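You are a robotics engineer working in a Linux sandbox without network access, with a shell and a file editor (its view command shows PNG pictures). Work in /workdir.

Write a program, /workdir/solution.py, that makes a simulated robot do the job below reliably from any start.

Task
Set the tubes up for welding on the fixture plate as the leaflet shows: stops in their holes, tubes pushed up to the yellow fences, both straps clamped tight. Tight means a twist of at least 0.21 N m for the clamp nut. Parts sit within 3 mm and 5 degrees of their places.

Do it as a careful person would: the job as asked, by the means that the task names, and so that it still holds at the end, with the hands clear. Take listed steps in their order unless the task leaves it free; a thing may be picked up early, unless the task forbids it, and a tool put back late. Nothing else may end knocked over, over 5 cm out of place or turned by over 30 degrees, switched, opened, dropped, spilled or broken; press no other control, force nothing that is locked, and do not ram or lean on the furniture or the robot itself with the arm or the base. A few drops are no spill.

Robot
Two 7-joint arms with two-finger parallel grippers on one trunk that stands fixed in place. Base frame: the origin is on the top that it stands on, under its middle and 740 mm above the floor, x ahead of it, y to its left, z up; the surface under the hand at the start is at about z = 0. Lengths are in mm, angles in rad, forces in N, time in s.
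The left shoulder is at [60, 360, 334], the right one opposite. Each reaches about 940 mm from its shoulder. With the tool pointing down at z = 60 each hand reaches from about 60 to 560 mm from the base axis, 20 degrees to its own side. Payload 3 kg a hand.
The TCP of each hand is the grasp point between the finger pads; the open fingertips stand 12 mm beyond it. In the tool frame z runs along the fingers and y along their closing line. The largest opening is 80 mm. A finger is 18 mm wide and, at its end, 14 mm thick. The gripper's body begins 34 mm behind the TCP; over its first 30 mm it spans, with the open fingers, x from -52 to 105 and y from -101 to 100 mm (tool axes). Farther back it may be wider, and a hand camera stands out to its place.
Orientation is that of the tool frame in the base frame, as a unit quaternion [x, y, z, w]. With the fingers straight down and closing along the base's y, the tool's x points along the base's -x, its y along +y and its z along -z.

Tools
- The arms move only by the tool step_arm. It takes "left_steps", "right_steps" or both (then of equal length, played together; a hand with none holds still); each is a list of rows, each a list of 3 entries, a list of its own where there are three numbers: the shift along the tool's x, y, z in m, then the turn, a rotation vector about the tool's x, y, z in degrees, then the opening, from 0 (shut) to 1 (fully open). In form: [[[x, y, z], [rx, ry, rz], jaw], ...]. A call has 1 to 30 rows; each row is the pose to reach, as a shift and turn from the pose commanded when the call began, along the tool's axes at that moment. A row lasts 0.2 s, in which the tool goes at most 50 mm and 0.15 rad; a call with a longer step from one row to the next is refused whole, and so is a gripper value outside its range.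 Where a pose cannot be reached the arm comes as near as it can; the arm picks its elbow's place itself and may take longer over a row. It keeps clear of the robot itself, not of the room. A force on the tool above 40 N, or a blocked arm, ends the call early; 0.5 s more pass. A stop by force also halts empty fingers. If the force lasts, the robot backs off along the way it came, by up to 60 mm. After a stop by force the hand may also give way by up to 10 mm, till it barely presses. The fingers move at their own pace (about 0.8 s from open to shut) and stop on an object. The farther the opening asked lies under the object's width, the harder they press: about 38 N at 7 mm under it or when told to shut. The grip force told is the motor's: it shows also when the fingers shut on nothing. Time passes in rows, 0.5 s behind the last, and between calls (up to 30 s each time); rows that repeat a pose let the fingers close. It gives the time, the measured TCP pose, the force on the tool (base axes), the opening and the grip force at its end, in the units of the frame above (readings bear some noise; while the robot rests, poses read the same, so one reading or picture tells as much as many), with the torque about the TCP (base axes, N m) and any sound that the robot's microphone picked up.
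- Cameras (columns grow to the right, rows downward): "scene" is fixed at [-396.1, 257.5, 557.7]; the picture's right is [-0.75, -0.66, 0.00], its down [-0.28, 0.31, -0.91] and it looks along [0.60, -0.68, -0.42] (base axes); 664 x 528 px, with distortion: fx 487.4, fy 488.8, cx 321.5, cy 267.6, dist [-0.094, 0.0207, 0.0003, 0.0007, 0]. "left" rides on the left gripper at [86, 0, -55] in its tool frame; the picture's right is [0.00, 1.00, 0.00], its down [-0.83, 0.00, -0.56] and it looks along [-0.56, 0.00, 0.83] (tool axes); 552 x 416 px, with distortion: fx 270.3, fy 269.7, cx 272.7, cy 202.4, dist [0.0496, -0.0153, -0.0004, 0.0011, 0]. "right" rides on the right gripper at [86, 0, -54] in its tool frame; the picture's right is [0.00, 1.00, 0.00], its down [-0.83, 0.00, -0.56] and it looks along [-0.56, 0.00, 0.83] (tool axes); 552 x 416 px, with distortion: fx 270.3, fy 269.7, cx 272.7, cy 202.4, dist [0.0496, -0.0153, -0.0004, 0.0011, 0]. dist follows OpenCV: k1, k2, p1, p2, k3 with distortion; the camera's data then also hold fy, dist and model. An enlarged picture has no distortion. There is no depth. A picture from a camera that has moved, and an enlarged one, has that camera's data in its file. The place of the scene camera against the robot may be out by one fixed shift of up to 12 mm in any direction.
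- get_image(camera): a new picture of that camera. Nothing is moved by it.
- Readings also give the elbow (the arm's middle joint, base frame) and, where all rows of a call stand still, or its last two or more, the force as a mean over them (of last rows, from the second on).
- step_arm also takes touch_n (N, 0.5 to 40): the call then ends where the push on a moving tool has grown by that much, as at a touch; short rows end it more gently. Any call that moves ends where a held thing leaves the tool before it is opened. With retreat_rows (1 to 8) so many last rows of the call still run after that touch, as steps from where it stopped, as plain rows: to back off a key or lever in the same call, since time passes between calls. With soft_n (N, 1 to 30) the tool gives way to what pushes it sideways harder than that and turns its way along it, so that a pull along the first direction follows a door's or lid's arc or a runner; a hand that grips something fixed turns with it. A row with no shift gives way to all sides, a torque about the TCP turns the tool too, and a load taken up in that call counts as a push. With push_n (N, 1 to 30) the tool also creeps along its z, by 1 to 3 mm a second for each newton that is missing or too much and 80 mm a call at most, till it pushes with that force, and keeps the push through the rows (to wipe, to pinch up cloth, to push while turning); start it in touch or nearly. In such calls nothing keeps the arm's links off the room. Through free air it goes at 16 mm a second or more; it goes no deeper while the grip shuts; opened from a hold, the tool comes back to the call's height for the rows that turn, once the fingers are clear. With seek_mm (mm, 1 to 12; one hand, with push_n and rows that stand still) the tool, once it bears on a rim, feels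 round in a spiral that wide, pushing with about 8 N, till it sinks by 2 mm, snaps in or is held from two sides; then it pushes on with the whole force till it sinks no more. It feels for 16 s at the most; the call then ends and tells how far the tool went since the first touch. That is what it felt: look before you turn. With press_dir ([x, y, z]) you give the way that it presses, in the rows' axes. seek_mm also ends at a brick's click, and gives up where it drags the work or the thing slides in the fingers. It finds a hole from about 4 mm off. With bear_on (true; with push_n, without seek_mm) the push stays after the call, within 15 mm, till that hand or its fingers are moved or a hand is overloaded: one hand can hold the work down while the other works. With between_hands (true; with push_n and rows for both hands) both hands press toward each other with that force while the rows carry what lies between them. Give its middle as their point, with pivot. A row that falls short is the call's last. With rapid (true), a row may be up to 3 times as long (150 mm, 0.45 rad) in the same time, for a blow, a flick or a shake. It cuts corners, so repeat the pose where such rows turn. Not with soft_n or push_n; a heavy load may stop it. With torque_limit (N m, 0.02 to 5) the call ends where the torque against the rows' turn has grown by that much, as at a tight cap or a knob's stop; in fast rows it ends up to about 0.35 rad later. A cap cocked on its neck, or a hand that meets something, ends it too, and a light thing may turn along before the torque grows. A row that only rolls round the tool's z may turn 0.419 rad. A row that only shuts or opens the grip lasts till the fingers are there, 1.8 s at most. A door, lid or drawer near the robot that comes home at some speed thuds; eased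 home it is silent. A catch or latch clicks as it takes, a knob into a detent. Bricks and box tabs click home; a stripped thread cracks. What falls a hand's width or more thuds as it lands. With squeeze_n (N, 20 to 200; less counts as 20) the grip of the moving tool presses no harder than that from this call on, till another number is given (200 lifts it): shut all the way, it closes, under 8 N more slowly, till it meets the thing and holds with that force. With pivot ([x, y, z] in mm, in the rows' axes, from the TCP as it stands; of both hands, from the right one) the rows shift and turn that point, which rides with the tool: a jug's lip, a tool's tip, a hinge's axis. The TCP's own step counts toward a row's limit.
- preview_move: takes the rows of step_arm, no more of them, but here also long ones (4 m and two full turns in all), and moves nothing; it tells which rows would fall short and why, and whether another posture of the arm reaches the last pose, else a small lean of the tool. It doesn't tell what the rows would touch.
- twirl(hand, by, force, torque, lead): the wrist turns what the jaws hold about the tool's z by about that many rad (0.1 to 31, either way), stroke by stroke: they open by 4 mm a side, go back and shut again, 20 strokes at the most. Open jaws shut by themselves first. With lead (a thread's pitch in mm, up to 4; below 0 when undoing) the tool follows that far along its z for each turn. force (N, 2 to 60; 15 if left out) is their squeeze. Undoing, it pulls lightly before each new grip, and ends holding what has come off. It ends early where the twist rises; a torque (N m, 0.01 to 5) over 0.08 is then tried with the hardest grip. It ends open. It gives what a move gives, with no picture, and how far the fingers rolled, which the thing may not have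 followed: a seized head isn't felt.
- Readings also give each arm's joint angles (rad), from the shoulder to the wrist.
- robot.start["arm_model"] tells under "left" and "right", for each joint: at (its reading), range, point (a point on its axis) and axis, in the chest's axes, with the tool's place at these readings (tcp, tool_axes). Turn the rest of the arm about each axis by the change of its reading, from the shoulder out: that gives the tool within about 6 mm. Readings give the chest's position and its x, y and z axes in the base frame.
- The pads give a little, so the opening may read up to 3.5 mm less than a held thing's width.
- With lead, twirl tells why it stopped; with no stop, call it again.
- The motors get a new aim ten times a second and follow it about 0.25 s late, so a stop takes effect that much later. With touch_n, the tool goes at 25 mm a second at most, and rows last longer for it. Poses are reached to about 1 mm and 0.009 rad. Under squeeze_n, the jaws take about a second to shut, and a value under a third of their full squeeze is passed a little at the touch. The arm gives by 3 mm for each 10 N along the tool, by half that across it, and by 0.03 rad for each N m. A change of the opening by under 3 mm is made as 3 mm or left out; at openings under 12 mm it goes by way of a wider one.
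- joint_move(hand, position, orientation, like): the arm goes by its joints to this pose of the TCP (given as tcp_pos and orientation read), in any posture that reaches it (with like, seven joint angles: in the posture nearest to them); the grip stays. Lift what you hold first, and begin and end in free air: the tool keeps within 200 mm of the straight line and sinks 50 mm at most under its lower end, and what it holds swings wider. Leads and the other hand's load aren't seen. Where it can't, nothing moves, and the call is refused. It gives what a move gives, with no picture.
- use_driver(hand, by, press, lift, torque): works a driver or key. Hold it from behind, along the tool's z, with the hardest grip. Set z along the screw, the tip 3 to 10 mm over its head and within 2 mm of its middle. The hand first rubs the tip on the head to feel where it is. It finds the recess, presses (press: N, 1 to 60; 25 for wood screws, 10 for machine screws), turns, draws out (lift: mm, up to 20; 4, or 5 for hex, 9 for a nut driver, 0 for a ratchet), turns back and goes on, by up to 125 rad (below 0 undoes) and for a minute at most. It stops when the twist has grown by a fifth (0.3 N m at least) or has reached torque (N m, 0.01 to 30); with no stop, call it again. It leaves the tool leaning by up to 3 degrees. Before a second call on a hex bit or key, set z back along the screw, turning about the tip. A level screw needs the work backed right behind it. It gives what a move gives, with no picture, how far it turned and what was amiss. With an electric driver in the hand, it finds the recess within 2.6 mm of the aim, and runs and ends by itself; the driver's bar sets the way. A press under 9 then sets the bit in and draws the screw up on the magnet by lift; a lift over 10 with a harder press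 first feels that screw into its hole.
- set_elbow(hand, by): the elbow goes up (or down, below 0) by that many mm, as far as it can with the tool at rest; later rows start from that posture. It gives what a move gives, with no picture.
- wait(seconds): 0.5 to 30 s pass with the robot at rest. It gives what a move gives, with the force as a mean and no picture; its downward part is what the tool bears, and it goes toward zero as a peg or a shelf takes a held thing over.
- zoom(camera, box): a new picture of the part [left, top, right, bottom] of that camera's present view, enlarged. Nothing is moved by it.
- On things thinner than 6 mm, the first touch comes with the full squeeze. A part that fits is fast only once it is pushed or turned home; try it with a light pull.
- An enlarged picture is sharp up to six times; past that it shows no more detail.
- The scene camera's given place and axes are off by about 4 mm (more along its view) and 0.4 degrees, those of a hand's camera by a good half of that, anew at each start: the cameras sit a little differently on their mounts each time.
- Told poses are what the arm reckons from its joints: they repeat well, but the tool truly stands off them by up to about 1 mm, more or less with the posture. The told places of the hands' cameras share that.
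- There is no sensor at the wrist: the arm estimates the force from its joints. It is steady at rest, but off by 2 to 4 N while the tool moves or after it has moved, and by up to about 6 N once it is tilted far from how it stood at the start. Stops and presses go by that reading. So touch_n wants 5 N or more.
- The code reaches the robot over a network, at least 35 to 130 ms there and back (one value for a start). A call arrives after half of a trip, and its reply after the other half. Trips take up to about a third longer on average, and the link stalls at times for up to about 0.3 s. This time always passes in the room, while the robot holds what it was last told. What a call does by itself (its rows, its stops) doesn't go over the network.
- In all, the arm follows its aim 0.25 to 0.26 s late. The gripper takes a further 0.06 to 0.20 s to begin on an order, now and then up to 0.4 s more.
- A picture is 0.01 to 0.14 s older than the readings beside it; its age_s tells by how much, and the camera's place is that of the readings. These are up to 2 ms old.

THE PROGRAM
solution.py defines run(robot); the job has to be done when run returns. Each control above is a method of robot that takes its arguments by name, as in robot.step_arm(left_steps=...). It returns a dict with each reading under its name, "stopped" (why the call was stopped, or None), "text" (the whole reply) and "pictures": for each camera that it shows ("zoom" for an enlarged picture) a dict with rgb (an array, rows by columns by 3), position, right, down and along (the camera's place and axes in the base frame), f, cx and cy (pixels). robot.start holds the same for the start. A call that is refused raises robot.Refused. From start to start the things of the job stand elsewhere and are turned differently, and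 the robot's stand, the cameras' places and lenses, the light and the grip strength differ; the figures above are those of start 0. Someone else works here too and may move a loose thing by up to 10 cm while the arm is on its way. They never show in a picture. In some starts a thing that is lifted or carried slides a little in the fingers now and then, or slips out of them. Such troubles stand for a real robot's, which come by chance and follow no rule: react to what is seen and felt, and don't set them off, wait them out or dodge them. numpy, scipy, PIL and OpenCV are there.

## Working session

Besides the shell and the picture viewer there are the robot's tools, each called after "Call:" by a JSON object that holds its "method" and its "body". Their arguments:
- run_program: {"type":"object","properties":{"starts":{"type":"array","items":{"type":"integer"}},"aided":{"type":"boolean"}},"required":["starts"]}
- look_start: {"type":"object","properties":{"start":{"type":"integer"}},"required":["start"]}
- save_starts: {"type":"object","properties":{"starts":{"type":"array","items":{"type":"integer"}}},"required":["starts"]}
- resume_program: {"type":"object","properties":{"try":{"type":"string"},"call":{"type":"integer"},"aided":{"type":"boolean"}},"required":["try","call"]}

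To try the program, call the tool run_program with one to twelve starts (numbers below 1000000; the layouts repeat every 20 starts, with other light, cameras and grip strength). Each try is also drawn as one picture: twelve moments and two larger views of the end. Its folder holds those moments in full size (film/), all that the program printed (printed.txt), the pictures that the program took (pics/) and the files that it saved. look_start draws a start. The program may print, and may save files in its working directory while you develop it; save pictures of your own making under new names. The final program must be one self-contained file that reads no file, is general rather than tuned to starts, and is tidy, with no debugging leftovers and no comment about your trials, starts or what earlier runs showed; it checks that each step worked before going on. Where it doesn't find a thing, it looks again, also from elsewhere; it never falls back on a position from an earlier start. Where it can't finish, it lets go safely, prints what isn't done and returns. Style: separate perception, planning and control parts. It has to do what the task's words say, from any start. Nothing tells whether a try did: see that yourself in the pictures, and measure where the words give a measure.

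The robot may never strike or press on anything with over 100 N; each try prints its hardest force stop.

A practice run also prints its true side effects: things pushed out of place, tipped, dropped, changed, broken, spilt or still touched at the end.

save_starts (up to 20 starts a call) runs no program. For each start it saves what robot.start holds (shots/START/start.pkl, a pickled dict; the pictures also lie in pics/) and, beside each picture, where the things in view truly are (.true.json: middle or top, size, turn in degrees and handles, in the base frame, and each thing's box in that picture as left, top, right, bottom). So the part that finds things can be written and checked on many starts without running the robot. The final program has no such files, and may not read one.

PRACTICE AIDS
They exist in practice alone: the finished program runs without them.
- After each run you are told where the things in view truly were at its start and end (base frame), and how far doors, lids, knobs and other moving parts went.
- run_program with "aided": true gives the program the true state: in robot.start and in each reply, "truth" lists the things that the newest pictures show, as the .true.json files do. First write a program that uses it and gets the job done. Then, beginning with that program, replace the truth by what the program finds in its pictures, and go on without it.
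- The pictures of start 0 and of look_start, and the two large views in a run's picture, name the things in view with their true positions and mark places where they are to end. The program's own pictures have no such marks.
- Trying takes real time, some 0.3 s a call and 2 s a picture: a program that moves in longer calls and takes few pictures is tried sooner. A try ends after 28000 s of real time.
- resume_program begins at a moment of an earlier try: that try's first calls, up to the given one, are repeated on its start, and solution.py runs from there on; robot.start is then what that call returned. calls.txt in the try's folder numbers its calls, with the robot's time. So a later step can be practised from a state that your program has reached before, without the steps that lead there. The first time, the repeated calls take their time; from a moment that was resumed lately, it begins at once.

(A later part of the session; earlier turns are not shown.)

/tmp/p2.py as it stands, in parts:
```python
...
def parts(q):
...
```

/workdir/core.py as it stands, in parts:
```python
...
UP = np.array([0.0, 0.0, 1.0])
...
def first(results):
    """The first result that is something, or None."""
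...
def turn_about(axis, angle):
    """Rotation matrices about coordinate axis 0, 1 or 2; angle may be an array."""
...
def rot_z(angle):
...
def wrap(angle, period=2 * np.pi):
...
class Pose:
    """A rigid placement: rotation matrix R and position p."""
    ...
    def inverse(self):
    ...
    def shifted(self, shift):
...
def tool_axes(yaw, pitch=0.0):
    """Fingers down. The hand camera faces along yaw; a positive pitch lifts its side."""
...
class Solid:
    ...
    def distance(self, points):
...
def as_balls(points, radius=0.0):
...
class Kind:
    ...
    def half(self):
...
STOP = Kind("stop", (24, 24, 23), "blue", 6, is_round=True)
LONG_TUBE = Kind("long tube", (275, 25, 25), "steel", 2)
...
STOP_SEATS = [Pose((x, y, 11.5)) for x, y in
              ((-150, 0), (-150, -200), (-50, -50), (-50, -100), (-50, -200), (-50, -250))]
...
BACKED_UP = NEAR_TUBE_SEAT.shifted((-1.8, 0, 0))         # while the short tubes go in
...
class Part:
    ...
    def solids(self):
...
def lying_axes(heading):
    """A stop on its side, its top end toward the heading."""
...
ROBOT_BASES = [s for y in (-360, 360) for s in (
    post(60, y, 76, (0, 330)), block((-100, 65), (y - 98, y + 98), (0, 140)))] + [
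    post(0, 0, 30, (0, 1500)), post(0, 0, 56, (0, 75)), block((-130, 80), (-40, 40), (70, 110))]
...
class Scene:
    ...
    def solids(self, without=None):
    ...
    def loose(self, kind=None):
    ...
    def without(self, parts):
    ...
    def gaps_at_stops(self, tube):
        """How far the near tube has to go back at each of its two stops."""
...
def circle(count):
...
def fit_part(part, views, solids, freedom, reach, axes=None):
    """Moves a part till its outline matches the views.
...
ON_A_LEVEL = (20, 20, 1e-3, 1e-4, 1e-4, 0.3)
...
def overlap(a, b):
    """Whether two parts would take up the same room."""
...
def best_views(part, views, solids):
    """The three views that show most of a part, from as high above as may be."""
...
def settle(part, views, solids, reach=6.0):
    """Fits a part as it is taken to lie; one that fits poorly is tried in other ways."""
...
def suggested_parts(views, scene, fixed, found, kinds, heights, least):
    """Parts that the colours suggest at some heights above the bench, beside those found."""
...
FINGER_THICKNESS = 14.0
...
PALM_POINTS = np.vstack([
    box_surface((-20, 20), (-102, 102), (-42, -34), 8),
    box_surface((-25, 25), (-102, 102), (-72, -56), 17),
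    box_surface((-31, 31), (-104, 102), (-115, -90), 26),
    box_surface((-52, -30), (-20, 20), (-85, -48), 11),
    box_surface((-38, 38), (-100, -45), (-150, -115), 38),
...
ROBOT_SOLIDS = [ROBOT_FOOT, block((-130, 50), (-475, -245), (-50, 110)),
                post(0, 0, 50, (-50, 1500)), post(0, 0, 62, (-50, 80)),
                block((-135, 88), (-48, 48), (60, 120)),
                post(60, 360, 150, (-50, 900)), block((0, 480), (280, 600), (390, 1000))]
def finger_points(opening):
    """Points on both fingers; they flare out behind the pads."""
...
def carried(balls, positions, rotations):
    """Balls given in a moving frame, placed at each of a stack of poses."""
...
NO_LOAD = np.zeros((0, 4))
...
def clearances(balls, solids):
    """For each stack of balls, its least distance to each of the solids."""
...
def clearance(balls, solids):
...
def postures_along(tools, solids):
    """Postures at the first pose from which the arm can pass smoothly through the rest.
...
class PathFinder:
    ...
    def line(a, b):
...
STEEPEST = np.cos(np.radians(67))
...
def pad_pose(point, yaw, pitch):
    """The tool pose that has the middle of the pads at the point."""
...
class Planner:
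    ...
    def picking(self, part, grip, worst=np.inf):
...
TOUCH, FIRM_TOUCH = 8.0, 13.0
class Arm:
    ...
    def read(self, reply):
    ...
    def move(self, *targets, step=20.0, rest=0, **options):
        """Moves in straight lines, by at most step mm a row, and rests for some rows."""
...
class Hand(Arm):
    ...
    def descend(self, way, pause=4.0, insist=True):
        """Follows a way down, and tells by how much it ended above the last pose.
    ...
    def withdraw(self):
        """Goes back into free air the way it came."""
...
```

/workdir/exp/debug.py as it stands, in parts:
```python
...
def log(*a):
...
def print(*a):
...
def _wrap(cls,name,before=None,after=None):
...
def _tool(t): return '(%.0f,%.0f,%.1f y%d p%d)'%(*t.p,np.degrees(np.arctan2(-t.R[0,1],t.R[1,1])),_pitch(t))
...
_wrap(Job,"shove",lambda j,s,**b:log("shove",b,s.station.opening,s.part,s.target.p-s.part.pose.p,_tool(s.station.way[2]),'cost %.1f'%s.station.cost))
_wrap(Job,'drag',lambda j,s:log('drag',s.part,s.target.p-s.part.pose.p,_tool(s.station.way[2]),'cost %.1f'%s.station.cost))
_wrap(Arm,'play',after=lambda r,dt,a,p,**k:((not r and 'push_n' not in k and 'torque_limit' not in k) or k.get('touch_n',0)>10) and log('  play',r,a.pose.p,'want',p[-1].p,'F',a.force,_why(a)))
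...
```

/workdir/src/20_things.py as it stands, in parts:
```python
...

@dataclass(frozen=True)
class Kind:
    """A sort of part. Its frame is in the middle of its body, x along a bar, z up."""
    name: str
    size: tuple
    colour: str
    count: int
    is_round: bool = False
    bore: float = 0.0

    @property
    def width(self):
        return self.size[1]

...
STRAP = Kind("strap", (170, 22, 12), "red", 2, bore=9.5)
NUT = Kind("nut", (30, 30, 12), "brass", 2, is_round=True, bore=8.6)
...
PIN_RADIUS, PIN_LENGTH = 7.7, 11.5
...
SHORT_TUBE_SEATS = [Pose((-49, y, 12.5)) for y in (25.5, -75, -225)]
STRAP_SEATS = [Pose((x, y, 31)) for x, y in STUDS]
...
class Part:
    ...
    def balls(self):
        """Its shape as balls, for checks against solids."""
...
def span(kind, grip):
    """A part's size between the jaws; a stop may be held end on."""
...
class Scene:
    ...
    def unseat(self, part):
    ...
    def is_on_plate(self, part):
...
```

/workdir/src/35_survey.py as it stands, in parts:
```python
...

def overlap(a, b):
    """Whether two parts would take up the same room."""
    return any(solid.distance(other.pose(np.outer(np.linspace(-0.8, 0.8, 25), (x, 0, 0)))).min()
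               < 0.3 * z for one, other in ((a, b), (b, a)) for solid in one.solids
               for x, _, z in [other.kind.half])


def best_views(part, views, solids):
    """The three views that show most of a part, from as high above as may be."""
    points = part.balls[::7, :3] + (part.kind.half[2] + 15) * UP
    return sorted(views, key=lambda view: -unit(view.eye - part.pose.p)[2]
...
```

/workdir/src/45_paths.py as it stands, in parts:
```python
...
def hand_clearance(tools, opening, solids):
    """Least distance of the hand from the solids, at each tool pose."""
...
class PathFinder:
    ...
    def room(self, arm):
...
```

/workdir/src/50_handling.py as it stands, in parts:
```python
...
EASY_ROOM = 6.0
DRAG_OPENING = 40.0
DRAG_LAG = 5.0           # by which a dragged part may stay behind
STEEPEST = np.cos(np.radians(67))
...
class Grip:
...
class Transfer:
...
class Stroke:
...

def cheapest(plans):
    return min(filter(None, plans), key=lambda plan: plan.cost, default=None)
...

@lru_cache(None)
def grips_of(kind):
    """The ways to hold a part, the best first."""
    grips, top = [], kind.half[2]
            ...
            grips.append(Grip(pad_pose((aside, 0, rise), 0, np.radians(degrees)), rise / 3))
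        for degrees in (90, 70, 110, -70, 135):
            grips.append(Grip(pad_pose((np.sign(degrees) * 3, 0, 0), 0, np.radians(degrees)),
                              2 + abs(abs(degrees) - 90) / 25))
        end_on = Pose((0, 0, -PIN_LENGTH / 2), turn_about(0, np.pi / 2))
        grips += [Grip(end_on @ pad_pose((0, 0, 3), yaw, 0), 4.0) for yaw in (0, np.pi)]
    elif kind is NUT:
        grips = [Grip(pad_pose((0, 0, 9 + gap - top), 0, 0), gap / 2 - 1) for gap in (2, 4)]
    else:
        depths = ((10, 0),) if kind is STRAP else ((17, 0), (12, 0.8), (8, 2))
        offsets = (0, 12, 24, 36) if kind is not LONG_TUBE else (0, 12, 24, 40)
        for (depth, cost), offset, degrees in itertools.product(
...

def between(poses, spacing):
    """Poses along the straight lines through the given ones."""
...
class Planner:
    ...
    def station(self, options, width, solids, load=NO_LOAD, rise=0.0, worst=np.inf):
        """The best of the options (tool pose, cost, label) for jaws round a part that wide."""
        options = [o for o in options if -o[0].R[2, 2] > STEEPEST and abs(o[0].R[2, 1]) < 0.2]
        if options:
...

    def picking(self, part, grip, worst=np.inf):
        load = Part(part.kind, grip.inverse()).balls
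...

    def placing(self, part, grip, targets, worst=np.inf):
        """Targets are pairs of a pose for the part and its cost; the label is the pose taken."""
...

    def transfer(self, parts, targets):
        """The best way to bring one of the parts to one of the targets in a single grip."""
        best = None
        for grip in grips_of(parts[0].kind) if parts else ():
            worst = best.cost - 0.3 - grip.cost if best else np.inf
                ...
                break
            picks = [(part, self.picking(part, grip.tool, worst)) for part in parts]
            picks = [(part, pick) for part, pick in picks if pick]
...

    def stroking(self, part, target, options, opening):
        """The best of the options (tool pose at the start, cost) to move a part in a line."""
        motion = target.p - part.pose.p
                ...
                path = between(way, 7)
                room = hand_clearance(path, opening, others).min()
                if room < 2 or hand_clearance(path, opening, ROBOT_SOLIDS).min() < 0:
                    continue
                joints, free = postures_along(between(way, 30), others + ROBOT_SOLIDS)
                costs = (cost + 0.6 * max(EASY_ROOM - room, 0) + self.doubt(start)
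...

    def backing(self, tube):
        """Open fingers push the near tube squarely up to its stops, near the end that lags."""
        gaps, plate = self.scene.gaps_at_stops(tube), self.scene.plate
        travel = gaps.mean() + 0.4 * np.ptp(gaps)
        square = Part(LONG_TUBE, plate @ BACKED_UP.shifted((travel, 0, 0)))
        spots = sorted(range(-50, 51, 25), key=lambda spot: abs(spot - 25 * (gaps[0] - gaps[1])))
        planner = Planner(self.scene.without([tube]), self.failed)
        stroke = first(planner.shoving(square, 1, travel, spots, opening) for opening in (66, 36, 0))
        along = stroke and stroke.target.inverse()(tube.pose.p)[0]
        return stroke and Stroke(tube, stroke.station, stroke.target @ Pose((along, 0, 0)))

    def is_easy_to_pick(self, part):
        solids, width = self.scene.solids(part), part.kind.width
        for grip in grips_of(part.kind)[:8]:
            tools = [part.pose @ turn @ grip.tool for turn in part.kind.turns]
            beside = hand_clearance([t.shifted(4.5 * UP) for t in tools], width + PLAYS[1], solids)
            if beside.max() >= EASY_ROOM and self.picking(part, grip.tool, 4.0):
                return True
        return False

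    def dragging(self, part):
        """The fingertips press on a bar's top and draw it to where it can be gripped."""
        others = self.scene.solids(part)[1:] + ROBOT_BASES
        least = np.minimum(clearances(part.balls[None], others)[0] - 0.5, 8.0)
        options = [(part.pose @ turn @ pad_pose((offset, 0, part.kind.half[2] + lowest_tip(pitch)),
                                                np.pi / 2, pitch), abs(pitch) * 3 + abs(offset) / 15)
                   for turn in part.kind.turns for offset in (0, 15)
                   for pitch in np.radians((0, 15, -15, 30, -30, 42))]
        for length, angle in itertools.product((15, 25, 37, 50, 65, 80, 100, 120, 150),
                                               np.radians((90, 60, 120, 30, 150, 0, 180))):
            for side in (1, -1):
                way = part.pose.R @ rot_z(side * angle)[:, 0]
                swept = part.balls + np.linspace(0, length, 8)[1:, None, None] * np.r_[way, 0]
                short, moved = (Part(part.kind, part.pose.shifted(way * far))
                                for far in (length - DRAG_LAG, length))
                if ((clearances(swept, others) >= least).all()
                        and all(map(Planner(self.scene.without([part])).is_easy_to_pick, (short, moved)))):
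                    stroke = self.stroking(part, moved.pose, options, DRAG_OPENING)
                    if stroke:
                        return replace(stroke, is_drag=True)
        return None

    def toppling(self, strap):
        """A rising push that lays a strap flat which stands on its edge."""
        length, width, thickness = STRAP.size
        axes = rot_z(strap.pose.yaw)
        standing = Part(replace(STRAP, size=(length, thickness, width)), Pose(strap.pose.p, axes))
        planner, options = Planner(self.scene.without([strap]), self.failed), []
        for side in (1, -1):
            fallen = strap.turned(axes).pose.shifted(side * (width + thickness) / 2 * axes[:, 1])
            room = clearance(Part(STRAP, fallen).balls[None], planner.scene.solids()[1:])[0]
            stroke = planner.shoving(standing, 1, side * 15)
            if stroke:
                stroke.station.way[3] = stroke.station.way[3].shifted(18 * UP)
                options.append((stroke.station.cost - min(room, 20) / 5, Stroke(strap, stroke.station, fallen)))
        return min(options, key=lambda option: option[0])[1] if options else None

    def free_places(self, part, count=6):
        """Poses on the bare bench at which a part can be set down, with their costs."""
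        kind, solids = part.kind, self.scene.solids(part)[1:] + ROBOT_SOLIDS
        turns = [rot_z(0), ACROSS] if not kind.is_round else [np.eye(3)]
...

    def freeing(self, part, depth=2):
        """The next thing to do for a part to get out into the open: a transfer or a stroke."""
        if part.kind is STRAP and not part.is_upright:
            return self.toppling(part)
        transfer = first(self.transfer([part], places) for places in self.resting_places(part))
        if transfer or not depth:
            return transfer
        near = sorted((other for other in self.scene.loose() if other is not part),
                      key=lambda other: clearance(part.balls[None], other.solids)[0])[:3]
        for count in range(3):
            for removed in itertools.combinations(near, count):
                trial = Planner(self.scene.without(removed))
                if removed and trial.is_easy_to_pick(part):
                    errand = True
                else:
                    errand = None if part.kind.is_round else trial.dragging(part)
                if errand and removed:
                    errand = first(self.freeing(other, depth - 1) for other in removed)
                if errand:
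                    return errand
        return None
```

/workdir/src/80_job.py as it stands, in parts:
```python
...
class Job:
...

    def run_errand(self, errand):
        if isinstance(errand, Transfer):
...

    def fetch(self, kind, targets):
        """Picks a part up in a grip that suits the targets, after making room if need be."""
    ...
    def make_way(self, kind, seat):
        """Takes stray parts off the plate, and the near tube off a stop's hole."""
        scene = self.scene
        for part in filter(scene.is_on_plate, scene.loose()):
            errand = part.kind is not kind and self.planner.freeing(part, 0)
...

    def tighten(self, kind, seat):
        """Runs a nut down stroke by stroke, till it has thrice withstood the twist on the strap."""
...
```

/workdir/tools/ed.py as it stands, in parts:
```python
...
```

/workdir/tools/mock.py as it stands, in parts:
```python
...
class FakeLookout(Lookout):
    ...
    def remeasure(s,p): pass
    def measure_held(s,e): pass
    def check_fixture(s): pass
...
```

View /workdir/v/t.png

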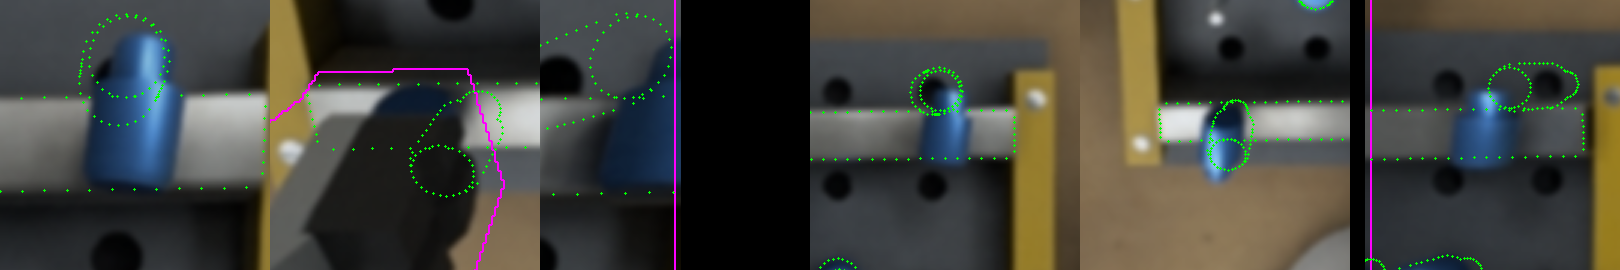

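```bash
cd /workdir && export OMP_NUM_THREADS=1 && cat > /tmp/e3.py <<'E'
exec(open('tools/ed.py').read())
cut('src/50_handling.py',"    def backing(self","    def is_easy_to_pick",'''    def backing(self, tube):
        """The fingers push the near tube squarely up to its stops, toward the end that lags.

        They push well between the stops or beyond them, where they have no leverage on one.
        """
        gaps, plate = self.scene.gaps_at_stops(tube), self.scene.plate
        slope = (gaps[0] - gaps[1]) / (STOP_SEATS[0].p[1] - STOP_SEATS[1].p[1])
        pushes = [*itertools.product(range(-50, 51, 25), (66, 36, 0)), (118, 0), (-118, 0)]
        planner = Planner(self.scene.without([tube]), self.failed)
        for spot, opening in sorted(pushes, key=lambda push: abs(push[0] - 4000 * slope)):
            travel = gaps.mean() + slope * spot + abs(slope) * (opening / 2 + FINGER_THICKNESS)
            square = Part(LONG_TUBE, plate @ BACKED_UP.shifted((travel, 0, 0)))
            stroke = travel > 0.2 and planner.shoving(square, 1, travel, [spot], opening)
            if stroke:
                along = stroke.target.inverse()(tube.pose.p)[0]
                return Stroke(tube, stroke.station, stroke.target @ Pose((along, 0, 0)))
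        return None

''')
E
python3 /tmp/e3.py && ./build.sh exp/debug.py && cat > /tmp/d70.py <<'E'
import sys; sys.path.insert(0,'/workdir/tools')
from rs import *
sc=scene_at('032_start70',41); V=[getv('032_start70',k) for k in range(41,47)]
seated=[p for p in sc.parts if p.seat]; fixed=sc.furniture+ROBOT_BASES+[s for p in seated for s in p.solids]
print([show(p) for p in sc.loose(STOP)])
for h in (20,45):
  for p in suggested_parts(V,sc,fixed,[],[STOP],[h],0.38):
    f=settle(p,V,fixed); print(h,show(p),'->',show(f.part),f.match,f.seen,[overlap(f.part,o) for o in seated].count(True))
p=Part(STOP,Pose((238,-263,57),lying_axes(0)))
for hd in (0,np.pi):
    f=fit_part(Part(STOP,Pose((243,-263,57),lying_axes(hd))),best_views(p,V,fixed),fixed,ON_A_LEVEL,8.); print(show(f.part),f.match,f.seen)
E
python3 /tmp/d70.py & python3 tools/mock.py 18; wait
```

```text
['stop[215, -265, 32] r0 t0 y0']
20 stop[216, -260, 43] r0 t0 y0 -> stop[225, -262, 32] r0 t-90 y163 0.3220338983050847 0.40384615384615385 1
45 stop[242, -266, 68] r0 t0 y0 -> stop[239, -265, 57] r-0 t-90 y-17 0.9119496855345912 1.0 1
45 stop[312, -516, 68] r0 t0 y0 -> stop[308, -519, 68] r0 t0 y0 0.31496062992125984 1.0 0
45 stop[312, -364, 68] r0 t0 y0 -> stop[308, -363, 68] r-0 t0 y-0 0.4098360655737705 1.0 0
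45 stop[310, -318, 68] r0 t0 y0 -> stop[310, -316, 68] r-0 t0 y-0 0.38405797101449274 1.0 0
45 stop[216, -468, 68] r0 t0 y0 -> stop[216, -472, 68] r0 t-0 y-0 0.3233082706766917 1.0 0
45 stop[314, -468, 68] r0 t0 y0 -> stop[315, -469, 68] r0 t-0 y0 0.3208955223880597 1.0 0
45 stop[342, -362, 68] r0 t0 y0 -> stop[336, -362, 68] r0 t-0 y-0 0.33707865168539325 1.0 0
stop[239, -265, 57] r0 t-90 y160 0.9130434782608695 1.0
stop[239, -264, 57] r0 t-90 y177 0.4658385093167702 1.0
18 OK 37s stL p0>p-15 c7; aside:stop; stL p54>p-36 c4; shove o0 (220,-630,39 y90 p0) c0.5; shove o0 (255,-246,41 y-90 p-15) c3.7; drag:short 37; drag:strap 80
```

```bash
cd /workdir && export OMP_NUM_THREADS=1 && cat > /tmp/e4.py <<'E'
exec(open('tools/ed.py').read())
cut('src/35_survey.py',"def overlap(a, b):","def best_views",'''def overlap(a, b):
    """Whether two parts would take up the same room."""
    def reaches_into(part, other):
        length, width, _ = half = part.kind.half
        core = part.pose(np.outer(np.linspace(-1, 1, 25), (length - width, 0, 0)))
        return any(solid.distance(core).min() < 0.5 * half.min() for solid in other.solids)
    return reaches_into(a, b) or reaches_into(b, a)


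''')
E
python3 /tmp/e4.py && ./build.sh exp/debug.py && cat > /tmp/g48.py <<'E'
import sys; sys.path.insert(0,'/workdir/tools')
from ck import *
sc=ck('030_start48',2); pl=Planner(sc)
st=[p for p in sc.loose(STOP)][0]; print(st,st.pose.p,st.pose.R[:,2],sc.plate.p)
so=sc.solids(st)
for deg in (90,70,110,135,-70,-90,-110,-135):
  for along in (0,-4,-8):
    g=pad_pose((np.sign(deg)*3,0,along),0,np.radians(deg))
    tools=[t for t in (st.pose@turn@g for turn in STOP.turns) if -t.R[2,2]>STEEPEST and abs(t.R[2,1])<0.2]
    r=hand_clearance(tools,30.,so); t=tools[r.argmax()]
    k=np.argmin([hand_clearance([t],30.,[s])[0] for s in so]); p=pl.picking(st,g)
    print(deg,along,len(tools),'%.1f'%r.max(),so[k].pose.p.round(),tl(t),p and '%.1f'%p.cost)
E
python3 /tmp/g48.py; sed -n 1,45p src/45_paths.py
```

```text
the stop at (439, -615) [ 439.26 -615.27   12.09] [-0.94 -0.33 -0.  ] [ 365.66 -364.89   20.09]
90 0 1 -5.3 [ 414. -466.   30.] (439,-615,18 y19 p0) None
90 -4 1 -1.5 [ 414. -466.   30.] (443,-614,18 y19 p0) None
90 -8 1 -0.0 [ 414. -466.   30.] (447,-613,18 y19 p0) None
70 0 1 -7.6 [ 414. -466.   30.] (438,-616,18 y19 p-20) None
70 -4 1 -6.4 [ 414. -466.   30.] (442,-614,18 y19 p-20) None
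70 -8 1 -5.3 [ 414. -466.   30.] (446,-613,18 y19 p-20) None
110 0 1 -6.7 [ 307. -474.   10.] (440,-615,18 y19 p20) None
110 -4 1 -2.9 [ 307. -474.   10.] (444,-614,18 y19 p20) None
110 -8 1 0.8 [ 307. -474.   10.] (448,-612,18 y19 p20) None
135 0 1 -5.0 [ 307. -474.   10.] (441,-615,17 y19 p45) None
135 -4 1 -7.4 [ 663. -457.  100.] (445,-613,17 y19 p45) None
135 -8 1 -9.1 [ 663. -457.  100.] (449,-612,17 y19 p45) None
-70 0 1 -7.6 [ 414. -466.   30.] (438,-616,18 y-160 p20) None
-70 -4 1 -6.4 [ 414. -466.   30.] (442,-614,18 y-160 p20) None
-70 -8 1 -5.3 [ 414. -466.   30.] (446,-613,18 y-160 p20) None
-90 0 1 -5.3 [ 414. -466.   30.] (439,-615,18 y-160 p0) None
-90 -4 1 -1.5 [ 414. -466.   30.] (443,-614,18 y-160 p0) None
-90 -8 1 -0.0 [ 414. -466.   30.] (447,-613,18 y-160 p0) None
-110 0 1 -6.7 [ 307. -474.   10.] (440,-615,18 y-160 p-20) None
-110 -4 1 -4.5 [ 663. -457.  100.] (444,-614,18 y-160 p-20) None
-110 -8 1 -7.8 [ 663. -457.  100.] (448,-612,18 y-160 p-20) None
-135 0 1 -16.7 [  0.   0. -50.] (441,-615,17 y-160 p-45) None
-135 -4 1 -17.3 [ 663. -457.  100.] (445,-613,17 y-160 p-45) None
-135 -8 1 -20.6 [ 663. -457.  100.] (449,-612,17 y-160 p-45) None

# ======================================================================================
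# Planning: clearances, postures and paths
# ======================================================================================

FAR = 80.0               # clearances beyond this do not matter
JOINT_WEIGHT = np.array([1.0, 1.0, 0.8, 1.0, 0.6, 0.6, 0.4])
SMOOTH_STEP = np.array([0.8, 0.3, 0.8, 0.3, 0.5, 0.4, 0.35])
NO_LOAD = np.zeros((0, 4))
TRAVEL_ROOM = 28.0
EXPLORATIONS = 1200
UNFOLDED = np.array([1.9, 1.3])      # angles of the elbow and of the wrist
ANY_LOOSE_PART = block((-2000, 2000), (-2000, 2000), (-100, 25))


def clearances(balls, solids):
    """For each stack of balls, its least distance to each of the solids."""
    points, radius = balls[..., :3], balls[..., 3]
    columns, reach = np.ascontiguousarray(points.transpose(0, 2, 1)), radius.max(initial=0) + FAR
    low, high = columns.min(2) - reach, columns.max(2) + reach
    room = np.full((len(balls), len(solids)), FAR)
    for k, solid in enumerate(solids):
        lower, upper = solid.bounds()
        near = ((high > lower) & (low < upper)).all(1)
        if near.any():
            room[near, k] = (solid.distance(points[near]) - radius[near]).min(1)
    return room


def clearance(balls, solids):
    return clearances(balls, solids).min(1, initial=FAR)


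def hand_clearance(tools, opening, solids):
    """Least distance of the hand from the solids, at each tool pose."""
    balls = carried(hand_balls(opening, True), np.array([t.p for t in tools]),
                    np.array([t.R for t in tools]))
    return clearance(balls, solids)


def posture_room(joints, solids):
    """A measure in mm of how freely the arm stands: joint limits, itself and the room."""
    arm = Postures(joints)
    links = arm.link_balls()
    moving = np.concatenate([links[:, :-len(ELBOW_BALLS)], arm.on_tool(COARSE_HAND_BALLS)], 1)
```

```bash
cd /workdir && export OMP_NUM_THREADS=1
grep -h "not in the fingers\|askew" runs/029*/log.txt runs/03[12]*/log.txt | sed 's/.*again: //' | sort | uniq -c
cat > /tmp/resc.py <<'E'
import sys; sys.path.insert(0,'/workdir/tools')
from mock import *
L=sys.argv[1]; sc=scene_for(L)
st=min(sc.loose(STOP),key=lambda p:np.hypot(*(p.pose.p[:2]-(62,-352)))); so=sc.solids(st)
print(st,st.pose.p,st.pose.R[:,2],'plate',sc.plate.p,[str(p) for p in sc.parts if p is not st and np.linalg.norm(p.pose.p-st.pose.p)<150])
res=[]
def room(t,op):
    f=as_balls(finger_points(op)); p=as_balls(PALM_POINTS); c=lambda b,s:clearance(carried(b,t.p[None],t.R[None]),s)[0]
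    return min(c(f,so),c(p,so)),c(f,ROBOT_SOLIDS),c(p,ROBOT_SOLIDS)
axis=np.degrees(np.arctan2(*st.pose.R[1::-1,2]))
for yaw in range(-180,180,10):
  for pitch in (-36,-33,-30,40,45,48,51,54,57,60,63):
    for out in (0,3,6):
      for rise in ((7,10,12,14) if st.is_upright else (3,6,9)):
        h=rot_z(np.radians(yaw))[:,0]*-np.sign(pitch)
        c=st.pose.p
        op=30.
        if not st.is_upright:
            d=abs(wrap(np.radians(yaw-axis),np.pi)); op=30+14*np.sin(d)**.5
            if d>np.pi/4: c=st.pose((0,0,-5.75))
        t=pad_pose(c+out*h+rise*UP,np.radians(yaw),np.radians(pitch))
        a,b,c=room(t,op); res.append((min(a-1.2,b+5,c+2),yaw,pitch,out,rise,a,b,c,t))
res.sort(key=lambda r:-r[0]); print('axis',axis)
n=0
for r in res[:400]:
    q,rm=postures_along([r[-1]],so+ROBOT_SOLIDS[2:])
    if len(q): print('m %.1f yaw %d pitch %d out %d rise %d room %.1f fingers %.1f palm %.1f'%r[:8],len(q),rm.max().round()); n+=1
    if n>9: break
E
python3 /tmp/resc.py 3 > /tmp/o3 & python3 /tmp/resc.py 19; wait; cat /tmp/o3
```

```text
      3 the long tube is not in the fingers.
      3 the nut is not in the fingers.
      7 the short tube is not in the fingers.
      2 the short tube sits askew in the fingers.
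     11 the stop is not in the fingers.
      1 the stop sits askew in the fingers.
      2 the strap is not in the fingers.
the stop at (137, -435) [ 137.3 -435.3   12. ] [-1.  -0.1  0. ] plate [ 365. -365.   20.] []
axis -177.0
m -3.1 yaw -70 pitch 54 out 0 rise 9 room -1.9 fingers -8.1 palm -5.1 33 12.0
m -4.2 yaw 130 pitch -30 out 0 rise 9 room -3.0 fingers 2.1 palm -5.9 19 7.0
m -4.4 yaw -70 pitch 54 out 0 rise 6 room -3.2 fingers -8.1 palm -5.1 33 12.0
m -5.6 yaw -70 pitch 57 out 0 rise 6 room -4.4 fingers -8.0 palm 0.1 34 17.0
m -5.6 yaw -70 pitch 57 out 0 rise 9 room -4.4 fingers -8.0 palm 0.1 35 17.0
m -5.7 yaw -70 pitch 54 out 0 rise 3 room -4.5 fingers -8.1 palm -5.1 33 12.0
m -5.9 yaw -70 pitch 60 out 0 rise 9 room -4.7 fingers -7.8 palm 5.4 35 20.0
m -5.9 yaw -70 pitch 60 out 3 rise 9 room -4.7 fingers -10.8 palm 2.6 35 20.0
m -6.0 yaw -70 pitch 57 out 3 rise 6 room -3.4 fingers -11.0 palm -2.7 34 15.0
m -6.0 yaw -70 pitch 57 out 3 rise 9 room -3.4 fingers -11.0 palm -2.7 35 15.0
the stop at (169, -373) [ 169. -373.   23.] [0. 0. 1.] plate [ 365. -215.   20.] ['the stop at (81, -465)']
axis 0.0
m -0.6 yaw -10 pitch 57 out 0 rise 14 room 1.2 fingers -4.6 palm -2.6 29 3.0
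m -1.8 yaw -20 pitch 57 out 0 rise 14 room 1.2 fingers -6.7 palm -3.8 35 16.0
m -2.0 yaw -20 pitch 57 out 0 rise 12 room -0.8 fingers -6.7 palm -3.8 35 16.0
m -2.0 yaw -10 pitch 57 out 0 rise 12 room -0.8 fingers -4.6 palm -2.6 29 2.0
m -3.6 yaw -10 pitch 57 out 3 rise 12 room -0.8 fingers -7.5 palm -5.6 29 2.0
m -3.6 yaw -10 pitch 57 out 3 rise 14 room 1.2 fingers -7.5 palm -5.6 29 4.0
m -3.7 yaw -20 pitch 60 out 0 rise 14 room -2.5 fingers -6.5 palm 1.8 30 12.0
m -4.0 yaw -20 pitch 57 out 0 rise 10 room -2.8 fingers -6.7 palm -3.8 34 14.0
m -4.0 yaw -10 pitch 57 out 0 rise 10 room -2.8 fingers -4.6 palm -2.6 29 0.0
m -4.0 yaw -10 pitch 57 out 3 rise 10 room -2.8 fingers -7.5 palm -5.6 29 1.0
```

```bash
cd /workdir && export OMP_NUM_THREADS=1
cat > /tmp/e5.py <<'E'
exec(open('tools/ed.py').read())
H='src/50_handling.py'
sub(H,'''def cheapest(plans):''','''@dataclass
class Raking:
    """A round part is swept out with the end of a bar, which is picked up for that."""
    rake: Transfer
    stroke: Stroke

    @property
    def part(self):
        return self.stroke.part


def cheapest(plans):''')
sub(H,'''        for degrees in (90, 70, 110, -70, 135):
            grips.append(Grip(pad_pose((np.sign(degrees) * 3, 0, 0), 0, np.radians(degrees)),
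                              2 + abs(abs(degrees) - 90) / 25))
        end_on = Pose((0, 0, -PIN_LENGTH / 2), turn_about(0, np.pi / 2))
        grips += [Grip(end_on @ pad_pose((0, 0, 3), yaw, 0), 4.0) for yaw in (0, np.pi)]
    elif kind is NUT:
        grips = [Grip(pad_pose((0, 0, 9 + gap - top), 0, 0), gap / 2 - 1) for gap in (2, 4)]
''','''        for degrees, (rise, along) in itertools.product(
                (90, -90, 70, -70, 110, -110, 135), ((3, 0), (3, -4), (7, 0)) if roughly else [(3, 0)]):
            grips.append(Grip(pad_pose((np.sign(degrees) * rise, 0, along), 0, np.radians(degrees)),
                              1 + abs(abs(degrees) - 90) / 25 + (rise - along) / 3))
        end_on = Pose((0, 0, -PIN_LENGTH / 2), turn_about(0, np.pi / 2))
        for yaw, aside, degrees in itertools.product((0, np.pi), (0, 4, -4), (0, 30)) if roughly else ():
            grips.append(Grip(end_on @ pad_pose((aside, 0, 3), yaw, np.radians(degrees)),
                              4 + abs(aside) / 4 + degrees / 25))
    elif kind is NUT:
        for gap, pitch in itertools.product((2, 4), np.radians((0, 18, -18, 35, 50) if roughly else [0])):
            grips.append(Grip(pad_pose((0, 0, lowest_tip(pitch) + gap - top), 0, pitch),
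                              gap / 2 - 1 + 3 * abs(pitch)))
''')
sub(H,'''def grips_of(kind):
    """The ways to hold a part, the best first."""''','''def grips_of(kind, roughly=False):
    """The ways to hold a part, the best first; more will do if it is only to be set aside."""''')
sub(H,'''        depths = ((10, 0),) if kind is STRAP else ((17, 0), (12, 0.8), (8, 2))
''','''        depths = ((10, 0),) if kind is STRAP else ((17, 0), (12, 0.8), (8, 2))
''')
sub(H,'''def between(poses, spacing):''','''def is_steep(tool):
    return -tool.R[2, 2] > STEEPEST and abs(tool.R[2, 1]) < 0.2


def between(poses, spacing):''')
sub(H,"options = [o for o in options if -o[0].R[2, 2] > STEEPEST and abs(o[0].R[2, 1]) < 0.2]","options = [o for o in options if is_steep(o[0])]")
cut(H,"    def picking(self","    def placing",'''    def picking(self, part, grip, worst=np.inf, askew=False):
        """Jaws that come askew to a lying stop turn it as they shut."""
        load = Part(part.kind, grip.inverse()).balls
        options = [(Pose(part.pose.p, rot_z(angle) @ part.pose.R) @ turn @ grip, 5 * abs(angle), None)
                   for angle in ((0.2, -0.2, 0.4, -0.4) if askew else [0]) for turn in part.kind.turns]
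        return self.station(options, span(part.kind, grip) + 8 * askew, self.scene.solids(part),
                            load, 0.0, worst)

''')
sub(H,'''    def transfer(self, parts, targets):''','''    def transfer(self, parts, targets, roughly=False, askew=False):''')
sub(H,"for grip in grips_of(parts[0].kind) if parts else ():","for grip in grips_of(parts[0].kind, roughly):")
sub(H,"self.picking(part, grip.tool, worst))","self.picking(part, grip.tool, worst, askew))")
sub(H,'''    def stroking(self, part, target, options, opening):
        """The best of the options (tool pose at the start, cost) to move a part in a line."""''','''    def stroking(self, part, target, options, opening, load=NO_LOAD):
        """The best of the options (tool pose at the start, cost) to move a part in a line."""''')
sub(H,'''                room = hand_clearance(path, opening, others).min()
                if room < 2''','''                room = hand_clearance(path, opening, others).min()
                if len(load):
                    room = min(room, load_clearance(path, load, others + ROBOT_BASES).min())
                if room < 2''')
cut(H,"    def is_easy_to_pick","    def dragging",'''    def is_easy_to_pick(self, part):
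        solids = self.scene.solids(part)
        grips = [(grip, [t for t in (part.pose @ turn @ grip.tool for turn in part.kind.turns)
                         if is_steep(t) and t.R[2, 2] < -0.8]) for grip in grips_of(part.kind)]
        for grip, tools in [pair for pair in grips if pair[1]][:8]:
            beside = hand_clearance([t.shifted(4.5 * UP) for t in tools], part.kind.width + PLAYS[1], solids)
            if beside.max() >= EASY_ROOM and self.picking(part, grip.tool, 4.0):
                return True
        return False

    def escapes(self, part, lengths, ways):
        """Straight, free moves that end where the part is easy to pick, as ways and lengths."""
        others = self.scene.solids(part)[1:] + ROBOT_BASES
        least = np.minimum(clearances(part.balls[None], others)[0] - 0.5, 8.0)
        planner = Planner(self.scene.without([part]))
        for length, way in itertools.product(lengths, ways):
            swept = part.balls + np.linspace(0, length, 8)[1:, None, None] * np.r_[way, 0]
            ends = [Part(part.kind, part.pose.shifted(way * far)) for far in (length - LAG, length)]
            if ((clearances(swept, others) >= least).all() and ends[1].pose.p[0] > 30
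                    and self.scene.is_on_plate(part) == self.scene.is_on_plate(ends[1])
                    and all(map(planner.is_easy_to_pick, ends))):
                yield way, length

''')
cut(H,"    def dragging","    def toppling",'''    def dragging(self, part):
        """The fingertips press on a bar's top and draw it to where it can be gripped."""
        options = [(part.pose @ turn @ pad_pose((offset, 0, part.kind.half[2] + lowest_tip(pitch)),
                                                np.pi / 2, pitch), abs(pitch) * 3 + abs(offset) / 15)
                   for turn in part.kind.turns for offset in (0, 15)
                   for pitch in np.radians((0, 15, -15, 30, -30, 42))]
        angles = np.radians((90, -90, 60, -60, 120, -120, 30, -30, 150, -150, 0, 180))
        stroke = first(self.stroking(part, part.pose.shifted(way * length), options, DRAG_OPENING)
                       for way, length in self.escapes(part, (15, 25, 37, 50, 65, 80, 100, 120, 150),
                                                       rot_z(part.pose.yaw + angles)[..., 0]))
        return stroke and replace(stroke, is_drag=True)

    def sweeping(self, part):
        """A stroke with the low end of a held strap, for a round part that the hand cannot get at."""
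        grip = RAKE_GRIP.tool
        load, tip = Part(STRAP, grip.inverse()).balls, grip.inverse()(STRAP.half * (1, 0, -1))
        for way, length in self.escapes(part, (45, 70, 95, 120, 150), circle(24)):
            options = []
            for side, (rank, overlap), degrees, gap in itertools.product(
                    (1, -1), enumerate((20, 14, 8, 3)), (0, -10, 10), (8, 4)):
                axes = tool_axes(np.arctan2(way[1], way[0]) + side * np.pi / 2, np.radians(degrees))
                behind = ((part.pose.p - part.balls[:, :3]) @ way).max() + STOP.half[0]
                point = (part.pose.p - (behind + gap + STRAP.half[1]) * way
                         + overlap * side * np.cross(UP, way))
                tool = Pose((*point[:2], part.bottom + 4) - axes @ tip, axes)
                if load_clearance([tool], load, self.scene.solids() + ROBOT_BASES)[0] > 2:
                    options.append((tool, 1.5 * rank + abs(degrees) / 10 + (gap < 8)))
            stroke = self.stroking(part, part.pose.shifted(way * (length + 8)), options, STRAP.width, load)
            if stroke:
                return stroke
        return None

    def raking(self, part):
        """The sweep with a strap, or first what has to be done to get hold of one."""
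        straps = [strap for strap in self.scene.loose(STRAP) if strap.is_upright]
        for strap in straps:
            pick = self.picking(strap, RAKE_GRIP.tool)
            stroke = pick and Planner(self.scene.without([strap]), self.failed).sweeping(part)
            if stroke:
                return Raking(Transfer(strap, RAKE_GRIP, pick, stroke.station), stroke)
        return straps and self.sweeping(part) and first(self.freeing(strap, 1) for strap in straps)

''')
cut(H,"    def freeing",None,'''    def freeing(self, part, depth=2):
        """The next errand that helps a part out into the open."""
        if part.kind is STRAP and not part.is_upright:
            return self.toppling(part)
        is_lying = part.kind is STOP and abs(part.pose.R[2, 2]) < 0.5
        transfer = first(self.transfer([part], places, True, askew) for askew in sorted({False, is_lying})
                         for places in self.resting_places(part))
        if transfer or not depth:
            return transfer
        near = sorted((other for other in self.scene.movable() if other is not part),
                      key=lambda other: clearance(part.balls[None], other.solids)[0]
                      + 20 * (other.seat is not None))[:3]
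        for count in range(3):
            for removed in itertools.combinations(near, count):
                trial = Planner(self.scene.without(removed))
                if removed and trial.is_easy_to_pick(part):
                    errand = True
                else:
                    errand = None if part.kind.is_round else trial.dragging(part)
                if errand and removed:
                    errand = first(self.freeing(other, depth - 1) for other in removed)
                if errand:
                    return errand
        return self.raking(part) if part.kind.is_round else None
''')
sub(H,"DRAG_LAG = 5.0           # by which a dragged part may stay behind","LAG = 5.0                # by which a dragged or swept part may stay behind")
sub(H,'''@lru_cache(None)
def grips_of''','''RAKE_SLANT = np.radians(-30)
RAKE_GRIP = Grip(pad_pose((-20, 0, lowest_tip(RAKE_SLANT) - 4), 0, RAKE_SLANT), 0.0)


@lru_cache(None)
def grips_of''')
sub('src/20_things.py','''    @property
    def is_complete(self):''','''    def movable(self):
        """The parts that may be taken out of the way; under a strap all stay in their seats."""
        return self.loose() if any(map(self.seated, STRAP_SEATS)) else self.parts

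    @property
    def is_complete(self):''')
J='src/80_job.py'
cut(J,"    def run_errand","    def fetch",'''    def rake(self, raking):
        hand, station = self.hand, raking.stroke.station
        self.pick(raking.rake)
        self.go_to(station)
        self.lookout.measure_held(exactly=True)
        way = [pose @ raking.rake.grip.tool.inverse() for pose in station.way]
        tip = STRAP.half * (1, 0, -1)
        shift = way[2](tip) - (station.way[2] @ hand.held.pose)(tip)
        way = [pose.shifted(shift) for pose in station.way]
        self.check_way(way, station, raking.part)
        if hand.descend(way[:3]) < 8:
            hand.way_out = way[4:]
            hand.move(way[3], step=3, rest=2, touch_n=FIRM_TOUCH)
        else:
            self.planner.failed.append(way[2])
        hand.withdraw()
        raking.part.pose = raking.stroke.target
        self.set_aside()
        self.lookout.survey()

    def run_errand(self, errand):
        if errand.part.seat:
            self.scene.unseat(errand.part)
        if isinstance(errand, Transfer):
            self.pick(errand)
            self.set_aside(errand.place)
        elif isinstance(errand, Raking):
            self.rake(errand)
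        elif errand.is_drag:
            self.drag(errand)
        else:
            self.shove(errand)

''')
sub(J,'''        """Takes stray parts off the plate, and the near tube off a stop's hole."""
        scene = self.scene
''','''        """Takes stray parts off the plate, and tubes away from a stop's hole."""
        scene = self.scene
        for tube in filter(None, map(scene.seated, SHORT_TUBE_SEATS)):
            if kind is STOP and tube in scene.movable() and np.linalg.norm(tube.seat.p - seat.p) < 30:
                scene.unseat(tube)
''')
sub('tools/mock.py',"    def tighten(s","""    def rake(s,r):
        k=r.stroke; s.notes.append('rake %s by %s %s c%.1f'%(k.part,k.target.p-k.part.pose.p,_tool(k.station.way[2]),k.cost)); Job.rake(s,r)
    def tighten(s""")
sub('tools/mock.py',"def measure_held(s,e)","def measure_held(s,exactly)")
sub('exp/debug.py',"_wrap(Job,'drag'","""_wrap(Job,'rake',lambda j,r:log('rake',r.part,r.stroke.target.p-r.part.pose.p,_tool(r.stroke.station.way[2]),'cost %.1f'%r.stroke.cost))
_wrap(Job,'drag'""")
E
python3 /tmp/e5.py && ./build.sh exp/debug.py && (timeout 550 python3 tools/mock.py 3 & timeout 550 python3 tools/mock.py 19; wait)
```

```text
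19 OK 25s rake the stop at (137, -435) by [ -79.  -136.8    0. ] (220,-440,56 y149 p-10) c4.3; aside:strap; stL p0>p30 c4; aside:stop; stL p50>p-40 c5; shove o66 (287,-464,39 y180 p0) c1.2; drag:short 65
3 FAIL 174s Looking again: no stop can be gripped.; The job is not finished: stuck.
```

```bash
cd /workdir && export OMP_NUM_THREADS=1 && cat > /tmp/rk.py <<'E'
import sys; sys.path.insert(0,'/workdir/tools')
from mock import *; from mock import _tool
L=sys.argv[1]; sc=scene_for(L)
st=min(sc.loose(STOP),key=lambda p:np.hypot(*(p.pose.p[:2]-(62,-352)))) if L=='19' else min(sc.loose(STOP),key=lambda p:np.hypot(*(p.pose.p[:2]-(169,-373))))
sc.parts=[p for p in sc.parts if p.kind is not STOP or p is st]
pl=Planner(sc); print(st,sc.plate.p,[str(p) for p in sc.parts if p is not st and np.linalg.norm(p.pose.p-st.pose.p)<280],'block',[s.pose.p for s in sc.furniture if abs(s.half[2]-9)<1])
t=time.time(); es=list(pl.escapes(st,(45,70,95,120,150),circle(24))); print('%.0fs'%(time.time()-t),[(round(np.degrees(np.arctan2(w[1],w[0]))),l) for w,l in es])
grip=RAKE_GRIP.tool; load,tip=Part(STRAP,grip.inverse()).balls,grip.inverse()(STRAP.half*(1,0,-1)); print('tip',tip,'palm',clearance(carried(as_balls(PALM_POINTS),grip.p[None],grip.R[None]),Part(STRAP,Pose()).solids))
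way,length=es[0]; part=st; others=sc.solids(st)
for side,overlap,degrees in itertools.product((1,),(20,14,8,3),(0,-10,10,20)):
    axes=tool_axes(np.arctan2(way[1],way[0])+(-np.pi/2),np.radians(degrees))
    behind=((part.pose.p-part.balls[:,:3])@way).max()+12
    point=part.pose.p-(behind+4+11)*way+overlap*-np.cross(UP,way)
    tool=Pose((*point[:2],part.bottom+4)-axes@tip,axes); path=between([tool.shifted(55*UP),tool,tool.shifted(way*(length+8))],7)
    print(overlap,degrees,_tool(tool),'load %.1f'%load_clearance(path,load,others+ROBOT_BASES).min(),'own %.1f'%load_clearance([tool],load,st.solids)[0],'hand %.1f'%hand_clearance(path,22.,others).min(),'robot %.1f'%hand_clearance(path,22.,ROBOT_SOLIDS).min(),len(postures_along(path[::4],others+ROBOT_SOLIDS)[0]))
E
python3 /tmp/rk.py 3 > /tmp/o3 & python3 /tmp/rk.py 19; wait; cat /tmp/o3
```

```text
the stop at (137, -435) [ 365. -365.   20.] ['the long tube at (231, -180)', 'the short tube at (293, -270)'] block [array([ 260., -765.,    9.])]
1s [(-90, 120), (-120, 150), (-105, 150), (-90, 150)]
tip [-83.8   0.   67.9] palm [24.3]
20 0 (201,-408,72 y-180 p0) load -13.0 own 5.0 hand 39.9 robot -7.9 0
20 -10 (212,-408,56 y-180 p-10) load -11.4 own 4.4 hand 18.4 robot 10.5 10
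20 10 (188,-408,85 y-180 p10) load -14.3 own 5.1 hand 52.3 robot -27.3 0
20 20 (173,-408,96 y-180 p20) load -15.5 own 5.3 hand 64.8 robot -36.2 0
14 0 (207,-408,72 y-180 p0) load -8.0 own 4.7 hand 39.9 robot -2.3 0
14 -10 (218,-408,56 y-180 p-10) load -6.4 own 4.1 hand 18.4 robot 16.2 16
14 10 (194,-408,85 y-180 p10) load -9.4 own 4.8 hand 52.0 robot -22.7 0
14 20 (179,-408,96 y-180 p20) load -10.7 own 5.0 hand 63.3 robot -36.2 0
8 0 (213,-408,72 y-180 p0) load -2.9 own 4.6 hand 39.9 robot 3.3 0
8 -10 (224,-408,56 y-180 p-10) load -1.2 own 4.8 hand 19.5 robot 21.9 16
8 10 (200,-408,85 y-180 p10) load -4.3 own 4.5 hand 52.0 robot -18.1 0
8 20 (185,-408,96 y-180 p20) load -5.6 own 4.6 hand 62.4 robot -34.3 0
3 0 (218,-408,72 y-180 p0) load 1.5 own 4.3 hand 39.9 robot 8.0 0
3 -10 (229,-408,56 y-180 p-10) load 3.2 own 4.6 hand 21.7 robot 26.7 16
3 10 (205,-408,85 y-180 p10) load -0.0 own 4.3 hand 52.0 robot -14.2 0
3 20 (190,-408,96 y-180 p20) load -1.3 own 4.4 hand 62.1 robot -30.0 0
the stop at (169, -373) [ 365. -215.   20.] [] block [array([ 260., -615.,    9.])]
3s [(-90, 70), (-105, 95), (-90, 95), (90, 120), (-120, 120), (-105, 120), (-90, 120), (90, 150), (105, 150), (-120, 150), (-105, 150), (-90, 150)]
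tip [-83.8   0.   67.9] palm [24.3]
20 0 (233,-346,72 y-180 p0) load 4.0 own 4.0 hand 39.9 robot 16.8 0
20 -10 (243,-346,56 y-180 p-10) load 0.6 own 4.1 hand 22.9 robot 36.4 12
20 10 (220,-346,85 y-180 p10) load 4.0 own 4.1 hand 52.0 robot -8.6 0
20 20 (205,-346,96 y-180 p20) load 3.8 own 4.4 hand 62.1 robot -27.5 0
14 0 (239,-346,72 y-180 p0) load 2.3 own 4.0 hand 39.9 robot 22.8 0
14 -10 (249,-346,56 y-180 p-10) load -3.4 own 4.7 hand 22.9 robot 42.4 12
14 10 (226,-346,85 y-180 p10) load 4.0 own 4.3 hand 52.0 robot -2.6 0
14 20 (211,-346,96 y-180 p20) load 4.0 own 4.1 hand 62.1 robot -21.9 0
8 0 (245,-346,72 y-180 p0) load 2.2 own 4.4 hand 39.9 robot 28.8 0
8 -10 (255,-346,56 y-180 p-10) load -3.5 own 4.0 hand 22.9 robot 48.4 8
8 10 (232,-346,85 y-180 p10) load 4.0 own 4.1 hand 52.0 robot 1.8 0
8 20 (217,-346,96 y-180 p20) load 4.0 own 4.0 hand 62.1 robot -18.9 0
3 0 (250,-346,72 y-180 p0) load -0.0 own 4.1 hand 39.9 robot 33.8 0
3 -10 (260,-346,56 y-180 p-10) load -3.5 own 4.6 hand 22.9 robot 53.4 8
3 10 (237,-346,85 y-180 p10) load 2.4 own 4.1 hand 52.0 robot 6.8 0
3 20 (222,-346,96 y-180 p20) load 4.0 own 4.4 hand 62.1 robot -14.1 0
```

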